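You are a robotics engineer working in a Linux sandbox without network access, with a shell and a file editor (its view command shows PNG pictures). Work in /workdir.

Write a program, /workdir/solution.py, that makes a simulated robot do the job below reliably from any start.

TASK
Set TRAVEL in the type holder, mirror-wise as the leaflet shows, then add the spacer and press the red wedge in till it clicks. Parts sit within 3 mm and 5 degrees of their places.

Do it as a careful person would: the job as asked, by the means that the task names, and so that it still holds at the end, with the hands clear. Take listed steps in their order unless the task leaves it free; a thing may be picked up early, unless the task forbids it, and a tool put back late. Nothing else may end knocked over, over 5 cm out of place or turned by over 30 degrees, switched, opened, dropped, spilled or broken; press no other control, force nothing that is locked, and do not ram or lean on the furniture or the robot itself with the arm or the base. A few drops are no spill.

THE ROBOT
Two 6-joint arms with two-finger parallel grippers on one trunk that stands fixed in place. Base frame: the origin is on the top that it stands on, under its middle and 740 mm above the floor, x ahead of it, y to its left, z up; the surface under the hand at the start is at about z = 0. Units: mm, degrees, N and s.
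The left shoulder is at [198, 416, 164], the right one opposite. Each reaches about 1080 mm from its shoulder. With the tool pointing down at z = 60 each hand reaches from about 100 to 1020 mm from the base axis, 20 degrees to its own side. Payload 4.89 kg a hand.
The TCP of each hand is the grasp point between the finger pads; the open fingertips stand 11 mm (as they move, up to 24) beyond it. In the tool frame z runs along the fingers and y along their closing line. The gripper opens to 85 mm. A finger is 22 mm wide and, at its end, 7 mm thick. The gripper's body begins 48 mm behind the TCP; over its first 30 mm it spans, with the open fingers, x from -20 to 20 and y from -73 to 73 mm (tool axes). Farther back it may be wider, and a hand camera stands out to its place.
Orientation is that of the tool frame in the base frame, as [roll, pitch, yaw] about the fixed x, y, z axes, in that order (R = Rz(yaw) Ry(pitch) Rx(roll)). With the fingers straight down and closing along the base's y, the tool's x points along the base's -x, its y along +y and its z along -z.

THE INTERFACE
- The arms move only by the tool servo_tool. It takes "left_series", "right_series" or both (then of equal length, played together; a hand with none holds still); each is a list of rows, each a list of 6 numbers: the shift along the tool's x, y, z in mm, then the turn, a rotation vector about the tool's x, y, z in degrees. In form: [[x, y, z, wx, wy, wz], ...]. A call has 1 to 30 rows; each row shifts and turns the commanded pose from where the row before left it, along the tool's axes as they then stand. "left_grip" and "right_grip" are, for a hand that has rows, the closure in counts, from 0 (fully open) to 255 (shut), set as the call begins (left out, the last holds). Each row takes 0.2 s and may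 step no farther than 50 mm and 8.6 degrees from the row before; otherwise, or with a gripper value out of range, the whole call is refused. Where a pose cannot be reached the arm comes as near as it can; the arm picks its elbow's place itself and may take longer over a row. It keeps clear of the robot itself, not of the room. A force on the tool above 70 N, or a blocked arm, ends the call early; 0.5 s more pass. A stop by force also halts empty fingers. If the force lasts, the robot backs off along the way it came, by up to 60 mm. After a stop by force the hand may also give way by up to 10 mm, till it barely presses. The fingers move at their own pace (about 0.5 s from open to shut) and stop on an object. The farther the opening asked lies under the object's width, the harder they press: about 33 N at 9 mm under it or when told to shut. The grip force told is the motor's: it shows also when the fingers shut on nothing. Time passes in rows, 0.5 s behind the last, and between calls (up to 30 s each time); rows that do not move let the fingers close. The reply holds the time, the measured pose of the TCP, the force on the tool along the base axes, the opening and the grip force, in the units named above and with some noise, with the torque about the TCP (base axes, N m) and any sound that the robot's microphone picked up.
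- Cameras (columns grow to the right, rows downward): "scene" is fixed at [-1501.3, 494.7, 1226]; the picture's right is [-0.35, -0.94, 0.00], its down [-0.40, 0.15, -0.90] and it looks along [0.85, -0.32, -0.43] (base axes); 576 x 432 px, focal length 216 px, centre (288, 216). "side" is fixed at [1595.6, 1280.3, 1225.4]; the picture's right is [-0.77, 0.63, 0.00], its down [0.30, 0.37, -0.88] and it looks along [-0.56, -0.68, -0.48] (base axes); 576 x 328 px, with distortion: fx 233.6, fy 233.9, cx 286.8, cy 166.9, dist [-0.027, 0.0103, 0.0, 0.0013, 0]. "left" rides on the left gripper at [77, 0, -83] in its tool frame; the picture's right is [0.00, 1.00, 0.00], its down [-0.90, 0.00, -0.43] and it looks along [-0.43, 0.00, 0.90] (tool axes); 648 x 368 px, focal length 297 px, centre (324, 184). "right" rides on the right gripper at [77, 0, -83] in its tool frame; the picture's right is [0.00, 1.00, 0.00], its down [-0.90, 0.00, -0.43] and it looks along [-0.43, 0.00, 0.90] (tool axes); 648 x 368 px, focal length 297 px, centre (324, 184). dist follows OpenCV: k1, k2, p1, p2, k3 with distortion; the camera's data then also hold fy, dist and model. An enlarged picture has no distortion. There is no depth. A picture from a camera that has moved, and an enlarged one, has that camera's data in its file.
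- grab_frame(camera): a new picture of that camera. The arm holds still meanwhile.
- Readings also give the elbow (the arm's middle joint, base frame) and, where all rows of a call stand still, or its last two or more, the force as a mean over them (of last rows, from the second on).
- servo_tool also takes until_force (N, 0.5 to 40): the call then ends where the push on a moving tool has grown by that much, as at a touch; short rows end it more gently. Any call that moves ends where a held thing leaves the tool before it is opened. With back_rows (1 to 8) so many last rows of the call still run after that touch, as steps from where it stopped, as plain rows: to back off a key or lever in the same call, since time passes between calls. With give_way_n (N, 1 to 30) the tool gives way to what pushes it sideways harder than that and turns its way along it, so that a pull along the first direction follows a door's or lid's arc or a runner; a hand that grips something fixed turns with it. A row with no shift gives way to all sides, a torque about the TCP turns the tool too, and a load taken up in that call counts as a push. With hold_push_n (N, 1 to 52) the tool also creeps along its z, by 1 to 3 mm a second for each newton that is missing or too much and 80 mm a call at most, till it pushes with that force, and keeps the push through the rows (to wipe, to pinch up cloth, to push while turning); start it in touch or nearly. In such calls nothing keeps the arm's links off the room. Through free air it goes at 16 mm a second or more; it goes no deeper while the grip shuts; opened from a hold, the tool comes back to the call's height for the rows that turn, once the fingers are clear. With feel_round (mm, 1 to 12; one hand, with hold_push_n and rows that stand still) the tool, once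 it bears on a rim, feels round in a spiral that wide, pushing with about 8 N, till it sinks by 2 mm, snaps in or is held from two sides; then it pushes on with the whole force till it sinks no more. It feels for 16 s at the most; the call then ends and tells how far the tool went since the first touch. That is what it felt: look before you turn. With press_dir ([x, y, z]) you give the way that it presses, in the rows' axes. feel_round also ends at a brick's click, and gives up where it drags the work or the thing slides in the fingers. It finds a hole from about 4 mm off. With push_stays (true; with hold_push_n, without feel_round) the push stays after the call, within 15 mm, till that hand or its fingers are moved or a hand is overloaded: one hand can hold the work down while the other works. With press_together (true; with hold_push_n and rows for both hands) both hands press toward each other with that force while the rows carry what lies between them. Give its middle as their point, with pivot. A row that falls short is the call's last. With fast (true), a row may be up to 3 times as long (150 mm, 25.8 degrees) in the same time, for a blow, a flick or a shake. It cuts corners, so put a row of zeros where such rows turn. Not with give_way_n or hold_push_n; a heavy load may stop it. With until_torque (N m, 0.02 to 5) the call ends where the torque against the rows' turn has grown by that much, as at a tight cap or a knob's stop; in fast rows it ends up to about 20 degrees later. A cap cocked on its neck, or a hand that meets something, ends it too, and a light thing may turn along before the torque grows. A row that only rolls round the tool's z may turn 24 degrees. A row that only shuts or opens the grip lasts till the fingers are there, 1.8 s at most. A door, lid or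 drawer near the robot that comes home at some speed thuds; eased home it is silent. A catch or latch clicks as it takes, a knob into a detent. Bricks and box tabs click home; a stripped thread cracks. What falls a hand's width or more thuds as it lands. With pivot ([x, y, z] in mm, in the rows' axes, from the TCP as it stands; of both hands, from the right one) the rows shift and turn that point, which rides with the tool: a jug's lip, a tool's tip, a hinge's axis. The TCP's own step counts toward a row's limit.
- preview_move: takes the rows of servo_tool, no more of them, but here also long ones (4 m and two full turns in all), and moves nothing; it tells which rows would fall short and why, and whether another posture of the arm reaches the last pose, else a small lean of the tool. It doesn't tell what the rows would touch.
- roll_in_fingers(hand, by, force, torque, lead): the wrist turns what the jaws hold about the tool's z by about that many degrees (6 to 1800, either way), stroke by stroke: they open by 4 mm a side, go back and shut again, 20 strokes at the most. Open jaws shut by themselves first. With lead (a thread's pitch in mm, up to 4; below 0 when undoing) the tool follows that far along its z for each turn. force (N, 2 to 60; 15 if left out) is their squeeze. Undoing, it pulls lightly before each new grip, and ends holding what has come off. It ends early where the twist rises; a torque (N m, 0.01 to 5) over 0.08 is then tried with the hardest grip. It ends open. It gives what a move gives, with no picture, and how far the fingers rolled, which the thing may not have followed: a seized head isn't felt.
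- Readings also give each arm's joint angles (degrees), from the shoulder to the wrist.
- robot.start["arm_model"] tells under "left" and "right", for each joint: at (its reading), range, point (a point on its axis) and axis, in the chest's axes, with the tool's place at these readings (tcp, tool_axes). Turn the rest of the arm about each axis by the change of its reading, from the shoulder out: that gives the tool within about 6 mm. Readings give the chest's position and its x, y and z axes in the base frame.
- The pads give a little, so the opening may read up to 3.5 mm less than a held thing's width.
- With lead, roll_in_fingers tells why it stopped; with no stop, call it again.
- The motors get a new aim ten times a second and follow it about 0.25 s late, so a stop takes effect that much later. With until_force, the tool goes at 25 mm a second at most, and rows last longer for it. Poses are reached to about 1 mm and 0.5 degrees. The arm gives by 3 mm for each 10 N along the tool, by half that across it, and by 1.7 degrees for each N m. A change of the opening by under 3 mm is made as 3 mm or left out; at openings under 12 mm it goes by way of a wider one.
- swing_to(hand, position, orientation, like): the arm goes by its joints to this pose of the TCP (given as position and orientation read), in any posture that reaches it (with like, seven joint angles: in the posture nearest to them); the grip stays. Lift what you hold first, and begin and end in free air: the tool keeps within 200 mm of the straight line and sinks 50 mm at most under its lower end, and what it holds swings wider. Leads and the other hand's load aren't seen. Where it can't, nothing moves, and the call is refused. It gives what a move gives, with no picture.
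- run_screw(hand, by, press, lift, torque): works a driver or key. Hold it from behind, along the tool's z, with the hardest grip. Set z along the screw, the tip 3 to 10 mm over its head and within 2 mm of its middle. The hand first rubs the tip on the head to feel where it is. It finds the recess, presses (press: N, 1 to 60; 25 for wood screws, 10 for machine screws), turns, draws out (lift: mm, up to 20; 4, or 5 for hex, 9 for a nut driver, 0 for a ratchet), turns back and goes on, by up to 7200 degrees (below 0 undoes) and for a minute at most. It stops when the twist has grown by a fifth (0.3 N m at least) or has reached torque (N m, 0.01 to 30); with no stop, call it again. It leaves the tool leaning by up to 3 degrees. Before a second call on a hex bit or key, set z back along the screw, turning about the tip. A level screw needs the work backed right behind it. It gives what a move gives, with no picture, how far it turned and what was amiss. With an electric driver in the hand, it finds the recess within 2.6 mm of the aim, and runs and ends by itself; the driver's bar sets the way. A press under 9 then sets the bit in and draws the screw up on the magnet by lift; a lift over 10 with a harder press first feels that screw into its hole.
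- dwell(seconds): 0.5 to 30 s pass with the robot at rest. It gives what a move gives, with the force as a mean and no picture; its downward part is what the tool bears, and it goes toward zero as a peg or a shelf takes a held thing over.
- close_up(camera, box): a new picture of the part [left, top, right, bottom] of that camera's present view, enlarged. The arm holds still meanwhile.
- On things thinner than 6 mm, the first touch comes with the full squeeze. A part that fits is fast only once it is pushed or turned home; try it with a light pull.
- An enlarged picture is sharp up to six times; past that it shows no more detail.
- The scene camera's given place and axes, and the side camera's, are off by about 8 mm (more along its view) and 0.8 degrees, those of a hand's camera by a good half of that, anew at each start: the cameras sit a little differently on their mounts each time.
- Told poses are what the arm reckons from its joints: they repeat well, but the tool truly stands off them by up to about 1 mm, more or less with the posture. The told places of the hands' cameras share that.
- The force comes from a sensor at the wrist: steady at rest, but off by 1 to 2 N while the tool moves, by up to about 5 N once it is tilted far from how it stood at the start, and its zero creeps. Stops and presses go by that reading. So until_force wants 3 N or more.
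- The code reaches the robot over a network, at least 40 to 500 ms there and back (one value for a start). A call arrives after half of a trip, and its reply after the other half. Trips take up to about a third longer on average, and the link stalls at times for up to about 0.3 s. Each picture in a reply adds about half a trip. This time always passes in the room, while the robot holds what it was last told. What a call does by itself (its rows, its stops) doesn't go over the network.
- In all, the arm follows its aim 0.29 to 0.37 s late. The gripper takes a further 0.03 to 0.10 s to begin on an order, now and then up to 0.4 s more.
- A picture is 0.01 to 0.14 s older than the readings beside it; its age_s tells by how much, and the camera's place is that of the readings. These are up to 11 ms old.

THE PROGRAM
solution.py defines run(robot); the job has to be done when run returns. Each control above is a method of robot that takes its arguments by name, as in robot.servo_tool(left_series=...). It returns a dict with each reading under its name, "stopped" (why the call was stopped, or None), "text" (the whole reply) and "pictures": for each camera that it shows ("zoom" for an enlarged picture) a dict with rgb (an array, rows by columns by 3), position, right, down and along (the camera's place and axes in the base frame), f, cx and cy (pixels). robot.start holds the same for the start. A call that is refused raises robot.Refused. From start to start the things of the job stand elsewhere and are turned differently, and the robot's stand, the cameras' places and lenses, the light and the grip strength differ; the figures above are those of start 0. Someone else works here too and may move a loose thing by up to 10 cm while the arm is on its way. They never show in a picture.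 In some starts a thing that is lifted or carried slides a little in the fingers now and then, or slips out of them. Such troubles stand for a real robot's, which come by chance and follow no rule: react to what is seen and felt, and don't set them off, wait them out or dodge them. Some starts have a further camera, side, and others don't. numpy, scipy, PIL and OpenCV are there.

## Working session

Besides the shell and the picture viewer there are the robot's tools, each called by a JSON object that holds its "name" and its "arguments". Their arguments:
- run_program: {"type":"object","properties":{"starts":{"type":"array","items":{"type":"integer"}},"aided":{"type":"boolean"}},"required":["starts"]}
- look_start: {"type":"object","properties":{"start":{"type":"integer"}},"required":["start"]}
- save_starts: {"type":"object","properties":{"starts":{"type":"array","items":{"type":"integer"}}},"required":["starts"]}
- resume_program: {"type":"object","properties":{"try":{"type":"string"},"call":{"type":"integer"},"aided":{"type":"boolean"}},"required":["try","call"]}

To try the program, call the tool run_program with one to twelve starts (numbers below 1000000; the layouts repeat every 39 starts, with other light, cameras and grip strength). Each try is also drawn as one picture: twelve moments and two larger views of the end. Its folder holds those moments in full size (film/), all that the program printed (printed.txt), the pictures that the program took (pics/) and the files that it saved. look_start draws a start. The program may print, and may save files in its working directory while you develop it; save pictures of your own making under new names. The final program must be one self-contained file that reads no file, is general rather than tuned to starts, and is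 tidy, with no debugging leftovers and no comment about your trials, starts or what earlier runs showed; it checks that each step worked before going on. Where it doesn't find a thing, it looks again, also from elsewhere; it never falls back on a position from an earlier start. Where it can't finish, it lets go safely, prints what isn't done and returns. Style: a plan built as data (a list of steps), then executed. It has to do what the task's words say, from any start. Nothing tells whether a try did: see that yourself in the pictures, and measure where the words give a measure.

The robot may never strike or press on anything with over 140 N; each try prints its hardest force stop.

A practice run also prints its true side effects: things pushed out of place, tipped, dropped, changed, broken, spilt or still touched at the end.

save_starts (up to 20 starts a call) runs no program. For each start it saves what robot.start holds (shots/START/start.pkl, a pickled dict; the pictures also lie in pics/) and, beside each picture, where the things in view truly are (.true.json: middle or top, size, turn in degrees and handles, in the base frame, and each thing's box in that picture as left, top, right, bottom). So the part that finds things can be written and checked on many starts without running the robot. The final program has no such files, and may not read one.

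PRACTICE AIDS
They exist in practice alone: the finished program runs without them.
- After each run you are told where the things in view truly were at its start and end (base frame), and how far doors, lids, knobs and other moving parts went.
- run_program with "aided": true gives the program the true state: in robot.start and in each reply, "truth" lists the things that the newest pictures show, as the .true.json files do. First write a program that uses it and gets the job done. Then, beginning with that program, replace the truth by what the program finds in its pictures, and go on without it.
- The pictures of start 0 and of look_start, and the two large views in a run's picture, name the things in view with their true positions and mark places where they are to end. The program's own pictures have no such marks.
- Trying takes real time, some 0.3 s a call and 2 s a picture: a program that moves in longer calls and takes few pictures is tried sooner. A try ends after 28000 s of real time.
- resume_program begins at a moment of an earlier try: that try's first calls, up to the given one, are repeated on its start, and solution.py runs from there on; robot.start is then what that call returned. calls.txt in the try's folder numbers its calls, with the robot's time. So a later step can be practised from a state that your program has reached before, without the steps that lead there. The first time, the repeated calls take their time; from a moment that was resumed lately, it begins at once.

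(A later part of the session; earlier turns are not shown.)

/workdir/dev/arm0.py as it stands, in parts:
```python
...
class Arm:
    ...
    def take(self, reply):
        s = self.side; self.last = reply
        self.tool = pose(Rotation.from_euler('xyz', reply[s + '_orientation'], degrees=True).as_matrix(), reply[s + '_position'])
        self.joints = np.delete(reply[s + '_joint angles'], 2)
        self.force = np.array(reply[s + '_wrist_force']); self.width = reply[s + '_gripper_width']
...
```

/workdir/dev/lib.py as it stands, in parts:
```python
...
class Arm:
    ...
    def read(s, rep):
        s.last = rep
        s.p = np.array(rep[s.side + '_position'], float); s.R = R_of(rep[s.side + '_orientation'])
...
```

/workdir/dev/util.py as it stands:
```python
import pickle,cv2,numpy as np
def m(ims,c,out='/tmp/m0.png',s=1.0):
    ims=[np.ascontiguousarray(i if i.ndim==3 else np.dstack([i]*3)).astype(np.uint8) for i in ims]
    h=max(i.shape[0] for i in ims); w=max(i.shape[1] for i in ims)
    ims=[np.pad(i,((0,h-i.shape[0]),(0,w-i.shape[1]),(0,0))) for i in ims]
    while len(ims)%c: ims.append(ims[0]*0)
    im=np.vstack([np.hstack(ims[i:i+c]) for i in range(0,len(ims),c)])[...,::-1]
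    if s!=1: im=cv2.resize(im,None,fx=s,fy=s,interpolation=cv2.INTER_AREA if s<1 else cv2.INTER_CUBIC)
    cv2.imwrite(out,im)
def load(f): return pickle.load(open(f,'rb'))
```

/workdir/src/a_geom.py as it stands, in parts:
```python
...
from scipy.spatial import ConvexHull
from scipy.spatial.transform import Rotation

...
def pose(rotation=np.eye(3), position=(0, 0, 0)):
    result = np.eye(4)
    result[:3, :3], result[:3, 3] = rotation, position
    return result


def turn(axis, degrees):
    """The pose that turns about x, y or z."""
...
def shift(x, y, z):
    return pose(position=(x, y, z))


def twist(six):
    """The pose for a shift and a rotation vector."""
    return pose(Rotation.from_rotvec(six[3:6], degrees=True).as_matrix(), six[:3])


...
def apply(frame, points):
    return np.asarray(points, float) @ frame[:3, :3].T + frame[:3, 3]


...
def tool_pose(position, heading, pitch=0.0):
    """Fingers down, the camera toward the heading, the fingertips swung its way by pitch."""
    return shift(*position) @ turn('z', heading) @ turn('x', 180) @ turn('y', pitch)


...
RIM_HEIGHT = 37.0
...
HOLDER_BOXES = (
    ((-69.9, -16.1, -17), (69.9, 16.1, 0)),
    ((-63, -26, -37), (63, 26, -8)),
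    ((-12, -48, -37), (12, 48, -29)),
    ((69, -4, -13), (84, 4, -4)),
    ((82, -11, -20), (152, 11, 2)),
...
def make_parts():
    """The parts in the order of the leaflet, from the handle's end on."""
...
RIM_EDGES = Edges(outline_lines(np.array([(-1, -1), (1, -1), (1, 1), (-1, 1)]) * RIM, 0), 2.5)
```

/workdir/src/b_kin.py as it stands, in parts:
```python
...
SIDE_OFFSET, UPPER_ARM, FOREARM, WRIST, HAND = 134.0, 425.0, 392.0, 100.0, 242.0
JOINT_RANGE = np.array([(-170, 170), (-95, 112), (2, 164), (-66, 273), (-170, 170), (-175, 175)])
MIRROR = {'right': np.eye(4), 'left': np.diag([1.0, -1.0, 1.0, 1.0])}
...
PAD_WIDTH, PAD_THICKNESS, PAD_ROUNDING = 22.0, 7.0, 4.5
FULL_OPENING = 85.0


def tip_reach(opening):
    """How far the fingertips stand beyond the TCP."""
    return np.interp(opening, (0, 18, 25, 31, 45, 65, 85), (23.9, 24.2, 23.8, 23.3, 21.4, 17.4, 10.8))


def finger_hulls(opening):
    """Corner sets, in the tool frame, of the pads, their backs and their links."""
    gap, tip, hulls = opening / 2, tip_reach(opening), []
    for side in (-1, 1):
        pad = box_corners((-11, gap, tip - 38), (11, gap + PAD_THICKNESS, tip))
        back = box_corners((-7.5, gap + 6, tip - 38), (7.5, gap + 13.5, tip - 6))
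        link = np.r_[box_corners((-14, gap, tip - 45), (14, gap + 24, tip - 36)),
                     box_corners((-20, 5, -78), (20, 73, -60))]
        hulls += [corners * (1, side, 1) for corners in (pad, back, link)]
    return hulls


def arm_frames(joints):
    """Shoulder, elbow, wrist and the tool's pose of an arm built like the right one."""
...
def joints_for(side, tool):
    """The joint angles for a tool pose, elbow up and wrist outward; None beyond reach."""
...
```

```bash
cd /workdir; cat > dev/fit_reach2.py <<'EOF'
import pickle,re,collections
exec(open('src/a_geom.py').read()); exec(open('src/b_kin.py').read())
np.set_printoptions(suppress=True,linewidth=170,precision=1)
data,LJ=pickle.load(open('dev/reach.pkl','rb'))
for side,poses,k,why in data:
    if 'joint' in why or 'posture' in why or 'stretch' in why:
        j=joints_for(side,poses[k]); 
        if np.random.rand()<.15: print(side,why[:25],poses[k][:3,3],j)
S=[]
for side,poses,k,why in data:
    for i in range(6,min(k,30)+1):
        j=joints_for(side,poses[i])
        if j is None: continue
        bad=(i==k)
        if bad and 'meet' not in why: continue
        if not bad and i<k-2 and i%5: continue
        S.append((side,j,bad,poses[i],why))
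def frames(side,j): return [MIRROR[side]@f for f in arm_frames(j)]
F=np.array([frames(s,j) for s,j,*_ in S]); bad=np.array([s[2] for s in S]); right=np.array([s[0]=='right' for s in S])
FL=np.array(frames('left',LJ))
def ap(F,p): return F[...,:3,:3]@np.array(p,float)+F[...,:3,3]
def seg(p,a,b):
    d=b-a; t=np.clip(((p-a)*d).sum(-1)/(d*d).sum(-1),0,1); return np.linalg.norm(p-a-t[...,None]*d,axis=-1)
def gaps(q,detail=False):
    rb,zb,rs,ys,ru,yu,r0,y0,r1,y1,r2,r3,r4,r5,rp,zp=q
    def body(F): return [(ap(F[...,0,:,:],(0,0,-164)),ap(F[...,0,:,:],(0,0,zb)),rb),(ap(F[...,0,:,:],(0,0,0)),ap(F[...,0,:,:],(0,ys,0)),rs),(ap(F[...,0,:,:],(0,yu,0)),ap(F[...,1,:,:],(0,yu,0)),ru)]
    hand=[(ap(F[:,2],(0,y0,0)),r0),(ap(F[:,2],(0,y1,0)),r1),(ap(F[:,3],(0,0,-242)),r2),(ap(F[:,3],(0,0,-170)),r3),(ap(F[:,3],(0,0,-100)),r3),(ap(F[:,3],(80,0,-100)),r4),(ap(F[:,3],(0,0,-20)),r5),((ap(F[:,1],(0,0,0))+ap(F[:,2],(0,0,0)))/2,40)]
    G=[]
    for a,b,r in body(F): G+=[seg(p,a,b)-r-h for p,h in hand[:-1]]+[np.full(len(F),999)]
    for a,b,r in body(FL)+[(np.zeros(3),np.array([0,0,zp]),rp)]: G+=[np.where(right,seg(p,a,b)-r-h,999) for p,h in hand]
    G=np.array(G)
    return G if detail else G.min(0)
q0=np.array([80,20,65,150,55,138,45,0,45,134,50,45,25,30,60,600.])
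def res(q):
    g=gaps(q); return np.r_[np.where(bad,np.maximum(g,0)*2,np.maximum(-g,0)),(q-q0)*.1]
r=least_squares(res,q0,loss='soft_l1',f_scale=3); q=r.x; print(q)
g=gaps(q); G=gaps(q,True)
for nm,mk in (('left',~right),('right',right)):
    print(nm,'bad gap pct',np.percentile(g[bad&mk],[5,50,80,90,95,100]),'ok',np.percentile(g[~bad&mk],[0,1,5,10]))
print(collections.Counter((divmod(int(i),8)) for i in G.argmin(0)[bad]))
for i in np.where(bad&(g>10))[0][:25]: print(S[i][0],S[i][3][:3,3],S[i][1],round(g[i]),divmod(int(G[:,i].argmin()),8),S[i][4][-12:])
EOF
python3 dev/fit_reach2.py
```

```text
left the arm can't take that p [160.3 502.7 380. ] None
left joint 6 at its end (1 is  [137.9 315.9 380. ] [-36.8 -55.2 108.7  38.5  90.9 176.5]
left the arm can't take that p [200.6 662.1 250. ] None
left the arm can't take that p [216.7 238.2 250. ] None
left joint 6 at its end (1 is  [182.5 506.5 380. ] [-147.8  -47.1  111.6   19.6   88.9 -178.9]
left the arm can't take that p [174.4 456.3 380. ] None
right joint 3 at its end (1 is  [250.3 470.  110. ] None
right joint 3 at its end (1 is  [299.1 490.   42. ] None
right joint 3 at its end (1 is  [283.3 470.  380. ] None
right joint 3 at its end (1 is  [184.5 310.  250. ] None
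right joint 3 at its end (1 is  [245.3 570.   63. ] None
right joint 3 at its end (1 is  [221.7 430.  380. ] None
right joint 3 at its end (1 is  [228.5 490.   63. ] None
right joint 3 at its end (1 is  [325.3 330.  380. ] None
right joint 3 at its end (1 is  [245.1 350.  380. ] None
right joint 3 at its end (1 is  [325.3 470.  110. ] None
right joint 3 at its end (1 is  [271.5 350.  380. ] None
right joint 3 at its end (1 is  [276.1 430.  250. ] None
[ 94.  -64.7  81.3 180.2 100.8 103.   69.9   6.1  36.7 113.8  41.7  55.2   6.9  36.9   4.  600. ]
left bad gap pct [-22.3  -5.8  -0.7   3.6  59.4 150.2] ok [-27.4 -12.2  -2.6   1.1]
right bad gap pct [-39.1  -9.7   1.4  10.2  16.7  39.5] ok [-76.6 -32.8 -10.5  -0.3]
Counter({(5, 3): 52, (1, 0): 38, (2, 6): 35, (2, 4): 30, (2, 0): 26, (4, 4): 23, (5, 2): 22, (1, 6): 21, (3, 4): 21, (2, 5): 17, (3, 6): 13, (5, 4): 12, (3, 5): 11, (0, 6): 10, (5, 5): 10, (4, 6): 8, (4, 3): 7, (1, 4): 5, (4, 5): 4, (1, 5): 3, (5, 6): 2, (0, 0): 1, (6, 1): 1})
left [219.  402.2 380. ] [-50.5 -54.1 111.9  57.8  90.  -85.4] 107 (2, 6) robot's body
left [241.7 263.2 110. ] [-13.5 -50.5 152.9  98.8  75.4  76.1] 10 (2, 4) robot's body
left [230.3 504.2 250. ] [ -71.2  -55.   132.6   77.6   90.  -108.5] 37 (2, 6) robot's body
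left [220.1 502.3 250. ] [ -75.3  -57.6  132.8   75.2   90.  -119.9] 26 (2, 6) robot's body
left [356.1 511.8 250. ] [-67.5 -55.5 141.6 102.3  64.4 -56.1] 86 (2, 5) robot's body
left [324.3 327.5 380. ] [-46.3 -53.1 117.5  64.9  60.  -89. ] 150 (1, 6) robot's body
left [153.1 608.2 250. ] [ -58.7  -55.6  149.2  118.   129.  -125.8] 52 (2, 0) robot's body
left [282.  284.6 250. ] [-40.6 -57.3 134.6  65.9  62.1  66.5] 27 (1, 6) robot's body
left [250.  482.5 380. ] [-58.2 -55.8 117.6  76.8  91.3   4.9] 141 (2, 6) robot's body
left [137.8 357.1 380. ] [-48.1 -56.2 109.3  40.4  98.1 -32.1] 63 (2, 6) robot's body
left [193.3 377.2 380. ] [-72.6 -55.4 108.7  38.4  88.6   5.3] 62 (2, 6) robot's body
left [342.9 546.8 250. ] [-67.4 -55.4 143.3 111.7  71.1 -36.5] 83 (2, 0) robot's body
left [319.5 403.2 250. ] [-69.  -58.4 134.9  65.7  61.8  68. ] 25 (1, 6) robot's body
left [225.6 275.2 380. ] [ -50.4  -53.8  111.    35.1   69.2 -138.9] 81 (2, 6) robot's body
left [218.3 396.4 380. ] [ -48.4  -54.1  111.9   57.8   90.  -140.3] 107 (2, 6) robot's body
left [208.2 443.3 380. ] [ -72.2  -56.5  111.7   55.2   90.  -137.5] 98 (2, 6) robot's body
right [ 73.9 330.  380. ] [78.6 39.  32.  71.  90.  35.7] 26 (5, 4) he other arm
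right [ 77.9 350.  380. ] [ 74.   36.9  37.7  77.6  75.3 -78.3] 11 (5, 4) he other arm
right [267.5 470.   42. ] [68.4 76.  11.5 87.5 90.  16.6] 14 (5, 3) robot's body
right [ 64.3 290.  380. ] [ 81.7  46.6  16.2  50.3  98.4 146.7] 39 (5, 3) he other arm
right [121.5 330.  380. ] [75.1 39.6 31.  70.6 90.  85.1] 14 (5, 3) he other arm
right [262.4 330.  380. ] [  73.2   34.9   47.    94.7  117.4 -116.3] 27 (5, 3) he other arm
right [106.5 270.  380. ] [73.6 40.8 26.3 52.6 86.  15. ] 34 (5, 2) he other arm
right [268.1 470.   63. ] [ 68.4  78.    4.4  82.3  90.  -94.7] 12 (5, 3) robot's body
right [219.9 290.  380. ] [ 76.3  36.1  41.4  76.  120.  -87. ] 30 (5, 3) he other arm
```

```bash
cd /workdir; python3 - <<'EOF'
s=open('dev/fit_reach2.py').read()
s=s.replace("        if j is None: continue\n","        if j is None or j[1]<-50: continue\n")
s=s.replace("for a,b,r in body(FL)+[(np.zeros(3),np.array([0,0,zp]),rp)]: G+=[np.where(right,seg(p,a,b)-r-h,999) for p,h in hand]",
"""for a,b,r in body(FL): G+=[np.where(right,seg(p,a,b)-r-h,999) for p,h in hand]
    a,b,r=body(F)[2]; G+=[seg(np.array([zp,0,0]),a*[1,1,0],b*[1,1,0])-rp]""")
s=s.replace("30,60,600.]","30,100,0.]").replace("        if np.random.rand()<.15","        if 0")
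s=s.replace("(q-q0)*.1","(q-q0)*.25")
open('dev/fit_reach2.py','w').write(s)
EOF
python3 dev/fit_reach2.py
```

```text
[ 82.    6.3  82.2 156.   67.8 137.   64.6  -0.   45.  134.   50.   58.3  17.1  40.7 123.5 -61.5]
left bad gap pct [-16.6  -4.7  -1.6   1.4   5.5  14.1] ok [-33.6 -13.6  -1.2   2.8]
right bad gap pct [-30.   -6.4   4.8  12.4  14.7 129. ] ok [-36.7 -18.3  -7.7  -1.3]
Counter({(6, 0): 90, (0, 0): 66, (3, 4): 38, (1, 6): 20, (3, 6): 20, (3, 5): 18, (1, 5): 15, (0, 6): 13, (1, 4): 12, (4, 5): 7, (3, 3): 7, (4, 4): 7, (1, 0): 1, (5, 4): 1, (5, 5): 1})
left [115.5 526.4  42. ] [-89.5  -8.5 149.6  99.5 109.2 -20.4] 12 (0, 6) robot's body
left [110.8 539.6  63. ] [-82.6 -31.8 156.1 106.  114.2 -51. ] 14 (1, 4) robot's body
right [129.6 350.  250. ] [  74.9   39.3   50.8   90.1   90.  -117.4] 14 (6, 0) he other arm
right [ 73.9 330.  380. ] [78.6 39.  32.  71.  90.  35.7] 13 (6, 0) he other arm
right [ 77.9 350.  380. ] [ 74.   36.9  37.7  77.6  75.3 -78.3] 26 (6, 0) he other arm
right [121.5 330.  380. ] [75.1 39.6 31.  70.6 90.  85.1] 13 (6, 0) he other arm
right [262.4 330.  380. ] [  73.2   34.9   47.    94.7  117.4 -116.3] 36 (6, 0) he other arm
right [106.5 270.  380. ] [73.6 40.8 26.3 52.6 86.  15. ] 10 (6, 0) he other arm
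right [218. 490.  63.] [ 65.5  59.   52.1 129.3  65.7 128.5] 12 (4, 5) he other arm
right [219.9 290.  380. ] [ 76.3  36.1  41.4  76.  120.  -87. ] 28 (6, 0) he other arm
right [150.7 330.  380. ] [ 77.4  36.5  38.8  80.2 104.2  70.6] 26 (6, 0) he other arm
right [129. 330. 380.] [74.5 39.8 30.7 70.4 90.  39.8] 13 (6, 0) he other arm
right [179.5 390.  380. ] [ 67.8  53.4   7.5  63.7  75.3 -78.7] 11 (6, 0) he other arm
right [161.3 350.  250. ] [72.6 40.  49.7 89.7 90.   6.8] 15 (6, 0) he other arm
right [147.1 330.  380. ] [ 73.2  40.2  29.8  70.1  90.  -90.4] 13 (6, 0) he other arm
right [ 95.6 330.  380. ] [ 77.   39.2  31.7  70.9  90.  149.6] 13 (6, 0) he other arm
right [194.3 330.  380. ] [  74.2   37.8   36.6   79.5  104.2 -109.8] 22 (6, 0) he other arm
right [176.5 310.  380. ] [ 75.4  38.6  33.7  71.6 105.  -87.2] 17 (6, 0) he other arm
right [ 71.4 390.  380. ] [79.2 37.1 40.4 92.4 88.5 -5.6] 23 (6, 0) he other arm
right [ 70.9 270.   25. ] [ 68.9  42.3  81.1 107.   64.5  55.7] 14 (3, 4) robot's body
right [149.4 350.  250. ] [73.4 39.7 50.1 89.8 90.  -9. ] 15 (6, 0) he other arm
right [ 70.5 150.   63. ] [ 77.6  19.5 118.6 152.2  95.3  20.1] 129 (6, 0) robot's body
right [109.2 330.  380. ] [76.  39.4 31.4 70.7 90.  30.3] 13 (6, 0) he other arm
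right [106.1 330.  380. ] [76.2 39.3 31.4 70.8 90.  24.7] 13 (6, 0) he other arm
```

```bash
cd /workdir; cat > dev/fit_reach3.py <<'EOF'
import pickle,re,collections
exec(open('src/a_geom.py').read()); exec(open('src/b_kin.py').read())
np.set_printoptions(suppress=True,linewidth=170,precision=1)
data,LJ=pickle.load(open('dev/reach.pkl','rb'))
S=[]
for side,poses,k,why in data:
    for i in range(6,min(k,30)+1):
        j=joints_for(side,poses[i])
        if j is None or j[1]<-50: continue
        bad=(i==k)
        if bad and 'meet' not in why: continue
        if not bad and i<k-2 and i%5: continue
        S.append((side,j,bad,poses[i],why))
def frames(side,j): return [MIRROR[side]@f for f in arm_frames(j)]
F=np.array([frames(s,j) for s,j,*_ in S]); bad=np.array([s[2] for s in S]); right=np.array([s[0]=='right' for s in S])
FL=np.array(frames('left',LJ))[None]
def ap(F,p): return F[...,:3,:3]@np.array(p,float)+F[...,:3,3]
LINKS=[('column',0,(0,0,-140),(0,0,0),4,80),('shoulder',0,(0,50,0),(0,155,0),3,80),('upper',1,(0,137,-370),(0,137,-60),7,65),('elbow',1,(0,0,0),(0,150,0),4,65),
 ('fore',2,(0,7,-330),(0,7,-60),6,45),('wrist',2,(0,0,0),(0,134,0),3,60),('grip',3,(0,0,-280),(0,0,-100),5,55),('cam',3,(80,0,-100),(80,0,-100),1,20),('fing',3,(0,0,-50),(0,0,0),2,40)]
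def pts(F): return np.stack([ap(F[:,f],p) for n,f,a,b,c,r in LINKS for p in np.linspace(a,b,c)],1)
idx=np.concatenate([[i]*l[4] for i,l in enumerate(LINKS)])
P=pts(F); PL=pts(FL)
n=len(LINKS)
Dself=np.full((len(F),n,n),999.); Doth=Dself.copy()
for a in range(n):
    for b in range(n):
        if a<3 and b>4: Dself[:,a,b]=np.linalg.norm(P[:,idx==a,None]-P[:,None,idx==b],axis=-1).min((1,2))
        Doth[right,a,b]=np.linalg.norm(PL[:,idx==a,None]-P[right][:,None,idx==b],axis=-1).min((1,2))
def gaps(q,detail=False):
    r=q[:n]; rr=r[:,None]+r[None]
    pole=(np.hypot(P[...,0]-q[n],P[...,1])-r[idx]-q[n+1])
    pole=np.where(P[...,2]<q[n+2],pole,999).min(1)
    G=np.c_[(Dself-rr).reshape(len(F),-1),(Doth-rr).reshape(len(F),-1),pole]
    return G if detail else G.min(1)
q0=np.array([l[5] for l in LINKS]+[0,40,900.])
def res(q):
    g=gaps(q); return np.r_[np.where(bad,np.maximum(g,0)*2,np.maximum(-g,0)),(q-q0)*.25]
r=least_squares(res,q0,loss='soft_l1',f_scale=3); q=r.x; print(q)
g=gaps(q); G=gaps(q,True)
def nm(i): return 'pole' if i==2*n*n else ('self' if i<n*n else 'oth')+':'+LINKS[i%(n*n)//n][0]+'-'+LINKS[i%n][0]
for s,mk in (('left',~right),('right',right)):
    print(s,'bad gap pct',np.percentile(g[bad&mk],[5,50,80,90,95,100]),'ok',np.percentile(g[~bad&mk],[0,1,5,10]))
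print(collections.Counter(nm(i) for i in G.argmin(1)[bad]))
for i in np.where(bad&(g>8))[0][:25]: print(S[i][0],S[i][3][:3,3],S[i][1],round(g[i]),nm(G[i].argmin()),S[i][4][-12:])
print('too strict')
for i in np.where(~bad&(g<-15))[0][:25]: print(S[i][0],S[i][3][:3,3],S[i][1],round(g[i]),nm(G[i].argmin()))
EOF
python3 dev/fit_reach3.py
```

```text
[107.6 105.9  90.6  63.4  51.7  43.2  33.6  -6.5   9.9 -30.6  10.7 900. ]
left bad gap pct [-15.8  -5.2  -1.6   2.6   2.7  12.7] ok [-17.3  -5.8   0.7   3.9]
right bad gap pct [-29.2  -9.   -0.1   3.3   8.7  19.5] ok [-22.3 -14.6  -3.9   0.6]
Counter({'self:column-wrist': 67, 'oth:column-grip': 60, 'pole': 40, 'oth:elbow-grip': 32, 'oth:column-cam': 22, 'self:column-fing': 17, 'self:shoulder-cam': 17, 'self:shoulder-fing': 17, 'oth:column-fing': 17, 'self:shoulder-grip': 12, 'oth:upper-grip': 9, 'oth:shoulder-cam': 4, 'oth:fore-grip': 1, 'oth:upper-cam': 1})
left [110.8 539.6  63. ] [-82.6 -31.8 156.1 106.  114.2 -51. ] 13 self:column-fing robot's body
right [218. 490.  63.] [ 65.5  59.   52.1 129.3  65.7 128.5] 14 oth:shoulder-cam he other arm
right [209.3 390.  250. ] [70.2 49.7 32.4 82.2 90.  13.4] 13 pole he other arm
right [208.2 450.  160. ] [ 71.   50.1  49.9 114.9  87.9  -7.9] 9 pole he other arm
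right [200.2 370.  250. ] [  70.3   44.9   41.2   86.1   90.  -111.5] 12 oth:elbow-grip he other arm
right [179.5 390.  380. ] [ 67.8  53.4   7.5  63.7  75.3 -78.7] 20 pole he other arm
right [205.4 350.  380. ] [ 69.5  50.5  10.9  61.4  90.  111.9] 11 oth:elbow-grip he other arm
right [245.7 410.  380. ] [69.5 49.3 18.5 82.3 94.1 15.5] 11 oth:elbow-grip he other arm
right [206.9 350.  380. ] [ 69.4  50.7  10.6  61.2  90.  114.7] 12 oth:elbow-grip he other arm
right [192. 330.  42.] [ 76.   42.7  89.8 155.8 109.4  37.5] 8 oth:column-grip robot's body
right [ 70.9 270.   25. ] [ 68.9  42.3  81.1 107.   64.5  55.7] 13 oth:column-grip robot's body
right [ 82.2 270.   25. ] [  72.5   40.1   83.2  114.8   77.6 -125.2] 9 oth:column-grip robot's body
too strict
left [131.5 350.1 110. ] [ 31.3 -26.1 147.5  84.2 117.4 -31.2] -17 self:column-fing
right [212.2 290.   42. ] [ 76.8  45.8  75.1 116.9 119.8 -81.9] -18 oth:column-grip
right [144.6 370.  110. ] [ 65.4  46.8  61.4 100.7  60.9  74.8] -19 oth:column-fing
right [156.2 270.   25. ] [72.7 54.9 53.5 78.8 94.9 -8.6] -17 oth:column-grip
right [149.3 370.  160. ] [69.3 43.6 57.4 99.2 75.1 83. ] -15 oth:column-fing
right [102.8 270.   63. ] [72.6 50.1 57.1 78.1 82.4 13.4] -18 oth:column-grip
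right [224.6 390.   63. ] [ 75.4  48.6  73.5 143.3 111.7  43.7] -20 oth:column-grip
right [ 94.7 310.  110. ] [ 76.7  37.1  75.5 112.6  90.  -64.2] -17 oth:column-grip
right [174.9 310.   63. ] [  79.9   43.1   79.4  127.5  119.6 -100.1] -22 oth:column-grip
right [147. 290. 160.] [ 75.1  54.2  35.   60.3  98.3 -14.7] -16 oth:upper-grip
```

```bash
cd /workdir; python3 - <<'EOF'
s=open('src/b_kin.py').read()
s=s.replace("JOINT_RANGE = np.array([(-170, 170), (-95, 112), (2, 164), (-66, 273), (-170, 170), (-175, 175)])",
"JOINT_RANGE = np.array([(-170, 170), (-50, 100), (12, 160), (-60, 265), (10, 170), (-168, 168)])")
s=s.replace('''FULL_OPENING = 85.0
''','''FULL_OPENING = 85.0
PARKED = {'left': tool_pose((-300, 700, 380), 330), 'right': tool_pose((400, -300, 400), 180)}
HEAD_POST, HEAD_POST_RADIUS = np.array([-30.0, 0.0]), 36.0

# Each link as a row of balls: its frame, its two ends, the number of balls and their radius.
LINKS = (
    (0, (0, 0, -140), (0, 0, 0), 4, 80),
    (0, (0, 50, 0), (0, 155, 0), 3, 78),
    (1, (0, 137, -370), (0, 137, -60), 7, 63),
    (1, (0, 0, 0), (0, 150, 0), 4, 42),
    (2, (0, 7, -330), (0, 7, -60), 6, 50),
    (2, (0, 0, 0), (0, 134, 0), 3, 71),
    (3, (0, 0, -280), (0, 0, -100), 5, 62),
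    (3, (80, 0, -100), (80, 0, -100), 1, 22),
    (3, (0, 0, -50), (0, 0, 0), 2, 38),
)
BALL_FRAMES = np.concatenate([[frame] * count for frame, _, _, count, _ in LINKS])
BALL_PLACES = np.concatenate([np.linspace((*a, 1), (*b, 1), count) for _, a, b, count, _ in LINKS])
BALL_RADII = np.concatenate([[radius] * count for _, _, _, count, radius in LINKS])
TRUNK_BALLS, HAND_BALLS = slice(0, 14), slice(24, None)
''')
s=s.rstrip('\n')+'''


def arm_balls(side, joints):
    frames = MIRROR[side] @ np.array(arm_frames(joints))
    return np.einsum('nij,nj->ni', frames[BALL_FRAMES], BALL_PLACES)[:, :3]


OTHER_ARM = {'left': arm_balls('right', joints_for('right', PARKED['right'])),
             'right': arm_balls('left', joints_for('left', PARKED['left']))}


def reach_margin(side, tool):
    """How far the arm keeps from the robot itself, the other arm parked; negative out of reach."""
    joints = joints_for(side, tool)
    if joints is None or np.any(joints < JOINT_RANGE[:, 0]) or np.any(joints > JOINT_RANGE[:, 1]):
        return -np.inf
    balls, radii = arm_balls(side, joints), BALL_RADII
    own = cdist(balls[HAND_BALLS], balls[TRUNK_BALLS]) - radii[HAND_BALLS, None] - radii[TRUNK_BALLS]
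    other = cdist(balls, OTHER_ARM[side]) - radii[:, None] - radii
    post = np.linalg.norm(balls[:, :2] - HEAD_POST, axis=1) - radii - HEAD_POST_RADIUS
    return min(own.min(), other.min(), post.min())


'''
open('src/b_kin.py','w').write(s)
s=open('src/a_geom.py').read()
s=s.replace("from scipy.spatial.transform","from scipy.spatial.distance import cdist\nfrom scipy.spatial.transform")
open('src/a_geom.py','w').write(s)
EOF
cat > dev/t_reach.py <<'EOF'
import pickle,time
exec(open('src/a_geom.py').read()); exec(open('src/b_kin.py').read())
np.set_printoptions(suppress=True,linewidth=170,precision=1)
data,LJ=pickle.load(open('dev/reach.pkl','rb'))
t=time.time()
for s in ('left','right'):
    b=np.array([reach_margin(side,p[k]) for side,p,k,why in data if k<31 and side==s]); o=np.array([reach_margin(side,p[k-1]) for side,p,k,why in data if side==s])
    print(s,np.sort(b)[-14:],np.percentile(o[o>-999],[5,25,50,75]),(o<-999).mean())
print(time.time()-t, len(data))
parts=make_parts()
for hx,hy in ((320,290),(320,340),(320,440),(270,290),(270,340),(270,390),(270,440),(220,440)):
    H=shift(hx,hy,37)@turn('z',-90)
    for side in ('left','right'):
        row=[]
        for p in (parts[0],parts[3],parts[7]):
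            row.append([int(max(-99,max(reach_margin(side,H@p.place@shift(-4,0,14)@turn('y',tau)@tool_pose((0,0,24),h)) for h in (0,180)))) for tau in (0,10,20,30)])
        print(hx,hy,side,row)
EOF
python3 dev/t_reach.py
```

```text
left [ 2.1  2.2  2.2  2.2  2.2  2.2  2.2  2.3  2.5  2.9  3.3  4.3  6.3 12.2] [-5.9  0.6  3.9  9. ] 0.36554621848739494
right [ 4.5  4.7  5.   5.1  5.2  5.6  5.8  6.2  6.3  7.5  8.1  8.9 12.1 12.8] [-16.   -5.8   3.6  12.1] 0.1198501872659176
0.09442949295043945 505
320 290 left [[78, 99, 122, 144], [60, 76, 94, 115], [44, 53, 67, 81]]
320 290 right [[79, 93, 104, 112], [63, 76, 87, 96], [48, 59, 70, 79]]
320 340 left [[60, 76, 94, 114], [45, 55, 69, 85], [37, 37, 42, 52]]
320 340 right [[63, 75, 87, 95], [50, 61, 72, 81], [34, 46, 56, 65]]
320 440 left [[37, 38, 44, 55], [37, 29, 26, 28], [45, 27, 14, 7]]
320 440 right [[35, 47, 58, 66], [25, 34, 44, 53], [-99, 23, 31, 39]]
270 290 left [[47, 73, 98, 125], [26, 45, 69, 91], [10, 18, 32, 52]]
270 290 right [[73, 88, 99, 104], [53, 68, 79, 85], [33, 46, 58, 66]]
270 340 left [[25, 45, 68, 90], [11, 20, 36, 57], [4, 1, 5, 15]]
270 340 right [[52, 67, 78, 85], [35, 48, 60, 68], [22, 31, 41, 50]]
270 390 left [[11, 20, 35, 56], [4, 2, 7, 19], [4, -99, -99, -99]]
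270 390 right [[34, 48, 59, 67], [23, 32, 43, 52], [7, 20, 29, 37]]
270 440 left [[4, 2, 7, 19], [4, -99, -99, -99], [11, -99, -99, -99]]
270 440 right [[22, 32, 43, 51], [9, 22, 30, 38], [-99, 6, 16, 25]]
220 440 left [[-99, -99, -99, -99], [-99, -99, -99, -99], [-99, -99, -99, -99]]
220 440 right [[5, 19, 31, 38], [-3, 3, 13, 22], [-99, -10, -2, 6]]
```

```bash
cd /workdir; sed -i 's/(12, 160)/(12, 162)/' src/b_kin.py; cat > src/c_vision.py <<'EOF'
# ---------------------------------------------------------------- seeing

def sample(image, pixels):
    """The image's values at these pixels, zero outside."""
    flat = np.float32(pixels).reshape(-1, 2)
    grid = np.resize(flat, (len(flat) // 512 + 1, 512, 2))
    values = cv2.remap(image, grid, None, cv2.INTER_LINEAR).reshape(-1, *image.shape[2:])
    return values[:len(flat)].reshape(*pixels.shape[:-1], *image.shape[2:])


def greenness(tone):
    return tone[..., 1] - (tone[..., 0] + tone[..., 2]) / 2


def redness(tone):
    return tone[..., 0] - tone[..., 1]


def yellowness(tone):
    return (tone[..., 0] + tone[..., 1]) / 2 - tone[..., 2]


class Picture:
    """A picture of a hand's camera.  It follows later changes of that camera's correction."""

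    def __init__(self, data, correction, tool, opening):
        self.rgb = np.ascontiguousarray(data['rgb'], np.uint8)
        self.tone = np.log(self.rgb + np.float32(25))
        self.told = pose(np.column_stack([data['right'], data['down'], data['along']]), data['position'])
        self.focal, self.centre = data['f'], np.array([data['cx'], data['cy']]) - 0.5
        self.correction, self.slopes = correction, {}
        self.in_view = 1 - self.silhouette(apply(tool, hull) for hull in finger_hulls(opening))
        self.in_view[:2] = self.in_view[-2:] = self.in_view[:, :2] = self.in_view[:, -2:] = 0

    @property
    def camera(self):
        return self.told @ twist(self.correction)

    def project(self, points, camera=None):
        camera = self.camera if camera is None else camera
        local = (points - camera[:3, 3]) @ camera[:3, :3]
        return self.centre + self.focal * local[..., :2] / np.maximum(local[..., 2:], 1)

    def on_level(self, pixels, height):
        camera = self.camera
        flat = (pixels - self.centre) / self.focal
        rays = np.concatenate([flat, np.ones_like(flat[..., :1])], axis=-1) @ camera[:3, :3].T
        return camera[:3, 3] + rays * (height - camera[2, 3]) / np.minimum(rays[..., 2:], -0.05)

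    def scale(self, point):
        """Pixels to the mm at that point."""
        camera = self.camera
        return self.focal / max((point - camera[:3, 3]) @ camera[:3, 2], 20)

    def shows(self, points):
        return sample(self.in_view, self.project(points)) > 0.9

    def silhouette(self, hulls):
        mask = np.zeros(self.rgb.shape[:2], np.float32)
        for hull in hulls:
            pixels = np.clip(self.project(hull), -9000, 9000).round().astype(np.int32)
            cv2.fillConvexPoly(mask, cv2.convexHull(pixels), 1.0)
        return mask

    def slope(self, blur):
        """The gradient of whichever colour changes most, as the height of a step."""
        blur = max(0.8, round(blur * 2) / 2)
        if blur not in self.slopes:
            smooth = cv2.GaussianBlur(self.tone, (0, 0), blur)
            both = np.stack([cv2.Sobel(smooth, -1, *order, ksize=1) for order in ((1, 0), (0, 1))], axis=-1)
            strongest = (both ** 2).sum(-1).argmax(-1)[..., None, None]
            self.slopes[blur] = np.take_along_axis(both, strongest, 2)[:, :, 0] * np.float32(1.25 * blur)
        return self.slopes[blur]

    def edge_view(self, edges, at):
        """The edge points that face the camera: their numbers, pixels and normals."""
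        camera, points = self.camera, apply(at, edges.points)
        toward = (camera[:3, 3] - points) @ at[:3, :3]
        toward /= np.linalg.norm(toward, axis=1, keepdims=True)
        facing = np.maximum((toward * edges.faces_1).sum(1), (toward * edges.faces_2).sum(1)) > 0.15
        pixels = self.project(points, camera)
        along = self.project(points + edges.directions @ at[:3, :3].T, camera) - pixels
        length = np.linalg.norm(along, axis=1)
        shown = np.flatnonzero(facing & (length > 0.3 * length.max()) & (sample(self.in_view, pixels) > 0.9))
        return shown, pixels[shown], along[shown, ::-1] * (1, -1) / length[shown, None]

    def edges_found(self, edges, at, reach, hidden=None):
        """Where the edges show within reach: model points, pixels, normals and the steps' heights."""
        shown, pixels, normals = self.edge_view(edges, at)
        if hidden and len(shown):
            keep = ~hidden(apply(at, edges.points[shown]), self.camera[:3, 3])
            shown, pixels, normals = shown[keep], pixels[keep], normals[keep]
        scale = self.scale(at[:3, 3])
        offsets = np.linspace(-1, 1, 41)
        span = max(reach * scale, 1.5)
        trail = pixels[:, None] + span * offsets[:, None] * normals[:, None]
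        steps = (sample(self.slope(0.12 * scale), trail) * normals[:, None]).sum(-1)
        steps = np.where(edges.bright_left[shown, None] > 0, steps, np.abs(steps))
        peaks = np.zeros_like(steps)
        peaks[:, 1:-1] = steps[:, 1:-1] * (steps[:, 1:-1] >= np.maximum(steps[:, :-2], steps[:, 2:]))
        best = (np.minimum(peaks, 0.3 + 0.1 * peaks) * (1 - 0.6 * offsets ** 2)).argmax(1)
        rows = np.arange(len(shown))
        return edges.points[shown], trail[rows, best], normals, peaks[rows, best]


FAINTEST_EDGE = 0.035


def refine(pictures, edges, at, freedom, axes=np.eye(3), reaches=(2.0, 1.0, 0.6), hidden=None,
           camera_freedom=np.zeros(6)):
    """Fit a thing's pose to the pictures' edges.

    freedom is how far it may shift and turn along the axes, camera_freedom the same for the
    camera's mount.  Gives the pose and the share of the edges that were found in place.
    """
    pivot = pose(axes, apply(at, edges.points.mean(0)))
    local = np.linalg.inv(pivot) @ at
    freedoms = np.r_[freedom, camera_freedom]
    free, correction = np.flatnonzero(freedoms), pictures[0].correction
    scales = [picture.scale(pivot[:3, 3]) for picture in pictures]
    values = np.r_[np.zeros(6), correction]

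    def misses(values, found):
        placed, mount = pivot @ twist(values) @ local, twist(values[6:])
        return np.concatenate([
            ((picture.project(apply(placed, points), picture.told @ mount) - pixels) * normals).sum(1) / scale
            for picture, scale, (points, pixels, normals, _) in zip(pictures, scales, found)])

    for reach in reaches:
        found = [picture.edges_found(edges, pivot @ twist(values) @ local, reach, hidden) for picture in pictures]
        strong = np.concatenate([steps for *_, steps in found]) > FAINTEST_EDGE
        if strong.sum() < 8:
            return at, 0.0
        miss = misses(values, found)
        slopes = np.column_stack([(misses(values + 0.01 * np.eye(12)[k], found) - miss) / 0.01 for k in free])
        change = np.zeros(len(free))
        for spread in np.array([1.0, 0.5, 0.3, 0.3]) * reach:
            weights = strong / (1 + ((miss + slopes @ change) / spread) ** 2) / 0.5 ** 2
            change = -np.linalg.solve(slopes.T * weights @ slopes + np.diag(freedoms[free] ** -2.0),
                                      slopes.T * weights @ miss + values[free] / freedoms[free] ** 2)
        values[free] += change
        correction[:] = values[6:]
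    tolerance = max(0.35, 0.7 / min(scales))
    return pivot @ twist(values) @ local, np.mean(strong & (np.abs(misses(values, found)) < tolerance))


def likeness(a, b):
    """Normalised correlation."""
    a, b = a - a.mean(), b - b.mean()
    return (a * b).sum() / (np.sqrt((a * a).sum() * (b * b).sum()) + 1e-9)


def holder_guesses(picture):
    """Poses at which the picture's colours suggest the holder, the likeliest first."""
    step, level = 2.5, 20.0
    x, y = np.meshgrid(np.arange(-150, 900, step), np.arange(-450, 1050, step))
    pixels = picture.project(np.dstack([x, y, np.full_like(x, level)]))
    ground = np.clip(sample(greenness(picture.tone), pixels), -0.35, 0.12)
    u, v = np.meshgrid(*[np.arange(-70, 71) * step] * 2)
    best, best_yaw = np.full(ground.shape, -1.0), np.zeros(ground.shape)
    for yaw in range(0, 360, 6):
        along, across, _ = np.moveaxis(apply(turn('z', -yaw), np.dstack([u, v, 0 * u])), -1, 0)
        pattern = np.zeros(u.shape, np.float32)
        for (low, high), value in reversed(list(zip(HOLDER_BOXES, (-0.4, -1.0, -1.0, -0.4, -0.7)))):
            pattern[(along > low[0]) & (along < high[0]) & (across > low[1]) & (across < high[1])] = value
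        pattern = cv2.GaussianBlur(pattern, (0, 0), 1.0) - cv2.GaussianBlur(pattern, (0, 0), 8.0)
        score = cv2.filter2D(ground, -1, pattern / np.linalg.norm(pattern))
        best_yaw[score > best] = yaw
        best = np.maximum(best, score)
    rows, columns = np.nonzero(best == ndimage.maximum_filter(best, 41))
    for k in np.argsort(-best[rows, columns])[:3]:
        cell = rows[k], columns[k]
        yield shift(x[cell], y[cell], RIM_HEIGHT) @ turn('z', best_yaw[cell]), best[cell]


def search(pictures, edges, poses, span, step):
    """Try each pose at level shifts up to span; give them best first, each at its best shift."""
    shifts = np.array([(x, y, 0) for x in np.arange(-span, span + 0.1, step)
                       for y in np.arange(-span, span + 0.1, step)])
    middle = apply(poses[0], edges.points.mean(0))
    totals, counts = np.zeros((len(poses), len(shifts))), np.zeros((len(poses), 1))
    for picture in pictures:
        slope = picture.slope(0.55 * step * picture.scale(middle))
        field = slope / (np.linalg.norm(slope, axis=2, keepdims=True) + np.float32(0.12))
        moves = picture.project(middle + shifts) - picture.project(middle)
        for k, at in enumerate(poses):
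            shown, pixels, normals = picture.edge_view(edges, at)
            agreement = (sample(field, pixels + moves[:, None]) * normals).sum(-1)
            totals[k] += (agreement * np.where(edges.bright_left[shown] > 0, np.abs(agreement), agreement)).sum(1)
            counts[k] += len(shown)
    scores = totals / (counts + 5)
    return [shift(*shifts[scores[k].argmax()]) @ poses[k] for k in np.argsort(-scores.max(1))]


EOF
cat > dev/env.py <<'EOF'
import pickle,glob,time,sys,os
sys.path.insert(0,'/workdir/dev')
from util import m, load
for f in sorted(glob.glob('/workdir/src/*.py')): exec(compile(open(f).read(),f,'exec'))
np.set_printoptions(suppress=True,linewidth=170,precision=2)
def draw(pic,edges,at,im=None,col=(255,255,0)):
    im=pic.rgb.copy() if im is None else im
    sh,px,n=pic.edge_view(edges,at)
    for p in px: cv2.circle(im,tuple((p*8).round().astype(int)),7,col,-1,cv2.LINE_AA,3)
    return im
def yaw_of(T): return np.degrees(np.arctan2(T[1,0],T[0,0]))
EOF
cat > dev/t_holder.py <<'EOF'
exec(open('/workdir/dev/env.py').read())
ims=[]
for f in sorted(glob.glob('/workdir/runs/00[78]*/survey.pkl')):
    P,T=load(f); p=P[0][1]
    pic=Picture(p,np.zeros(6),pose(p['R'],p['tcp']),p['width'])
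    t=time.time(); G=list(holder_guesses(pic))
    print(f[-22:],[(g[:2,3].round().tolist(),round(yaw_of(g)),round(float(s),2)) for g,s in G],round(time.time()-t,2))
    g=G[0][0]
    c=search([pic],RIM_EDGES,[g@turn('z',a) for a in range(-8,9,2)],14,2)[0]
    h,q=refine([pic],RIM_EDGES,c,(5,5,0,0,0,3),reaches=(4,2,2)); print('   ',h[:3,3],yaw_of(h),q)
    ims.append(draw(pic,RIM_EDGES,h)[:260,50:400])
m(ims,3,s=1.4)
EOF
python3 dev/t_holder.py
```

```text
/007_start0/survey.pkl [([325.0, 388.0], -90, 5.59), ([348.0, 282.0], 90, 1.72), ([225.0, 178.0], 36, 1.56)] 0.52
    [326.   388.73  37.  ] -90.15930997066309 0.9104477611940298
/007_start1/survey.pkl [([258.0, 168.0], -132, 5.2), ([190.0, 162.0], 30, 2.85), ([288.0, 268.0], -120, 1.82)] 0.5
    [253.41 162.16  37.  ] -135.01583739518065 0.8805970149253731
/007_start2/survey.pkl [([320.0, 300.0], -90, 5.26), ([120.0, 235.0], -126, 1.54), ([458.0, 390.0], -96, 1.43)] 0.49
    [320.26 296.38  37.  ] -89.8499712607298 0.9402985074626866
008_start23/survey.pkl [([270.0, 385.0], -90, 5.21), ([292.0, 272.0], 90, 1.92), ([492.0, 435.0], 102, 1.49)] 0.48
    [269.51 384.14  37.  ] -90.24756812450497 0.7761194029850746
008_start24/survey.pkl [([220.0, 445.0], -90, 4.75), ([180.0, 8.0], 96, 1.87), ([240.0, 345.0], 90, 1.76)] 0.49
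    [220.51 446.5   37.  ] -90.26013136545586 0.8134328358208955
008_start27/survey.pkl [([270.0, 440.0], -90, 4.79), ([450.0, 465.0], -168, 1.86), ([360.0, 145.0], -18, 1.24)] 0.5
    [271.42 440.28  37.  ] -90.11342766230982 0.8805970149253731
```

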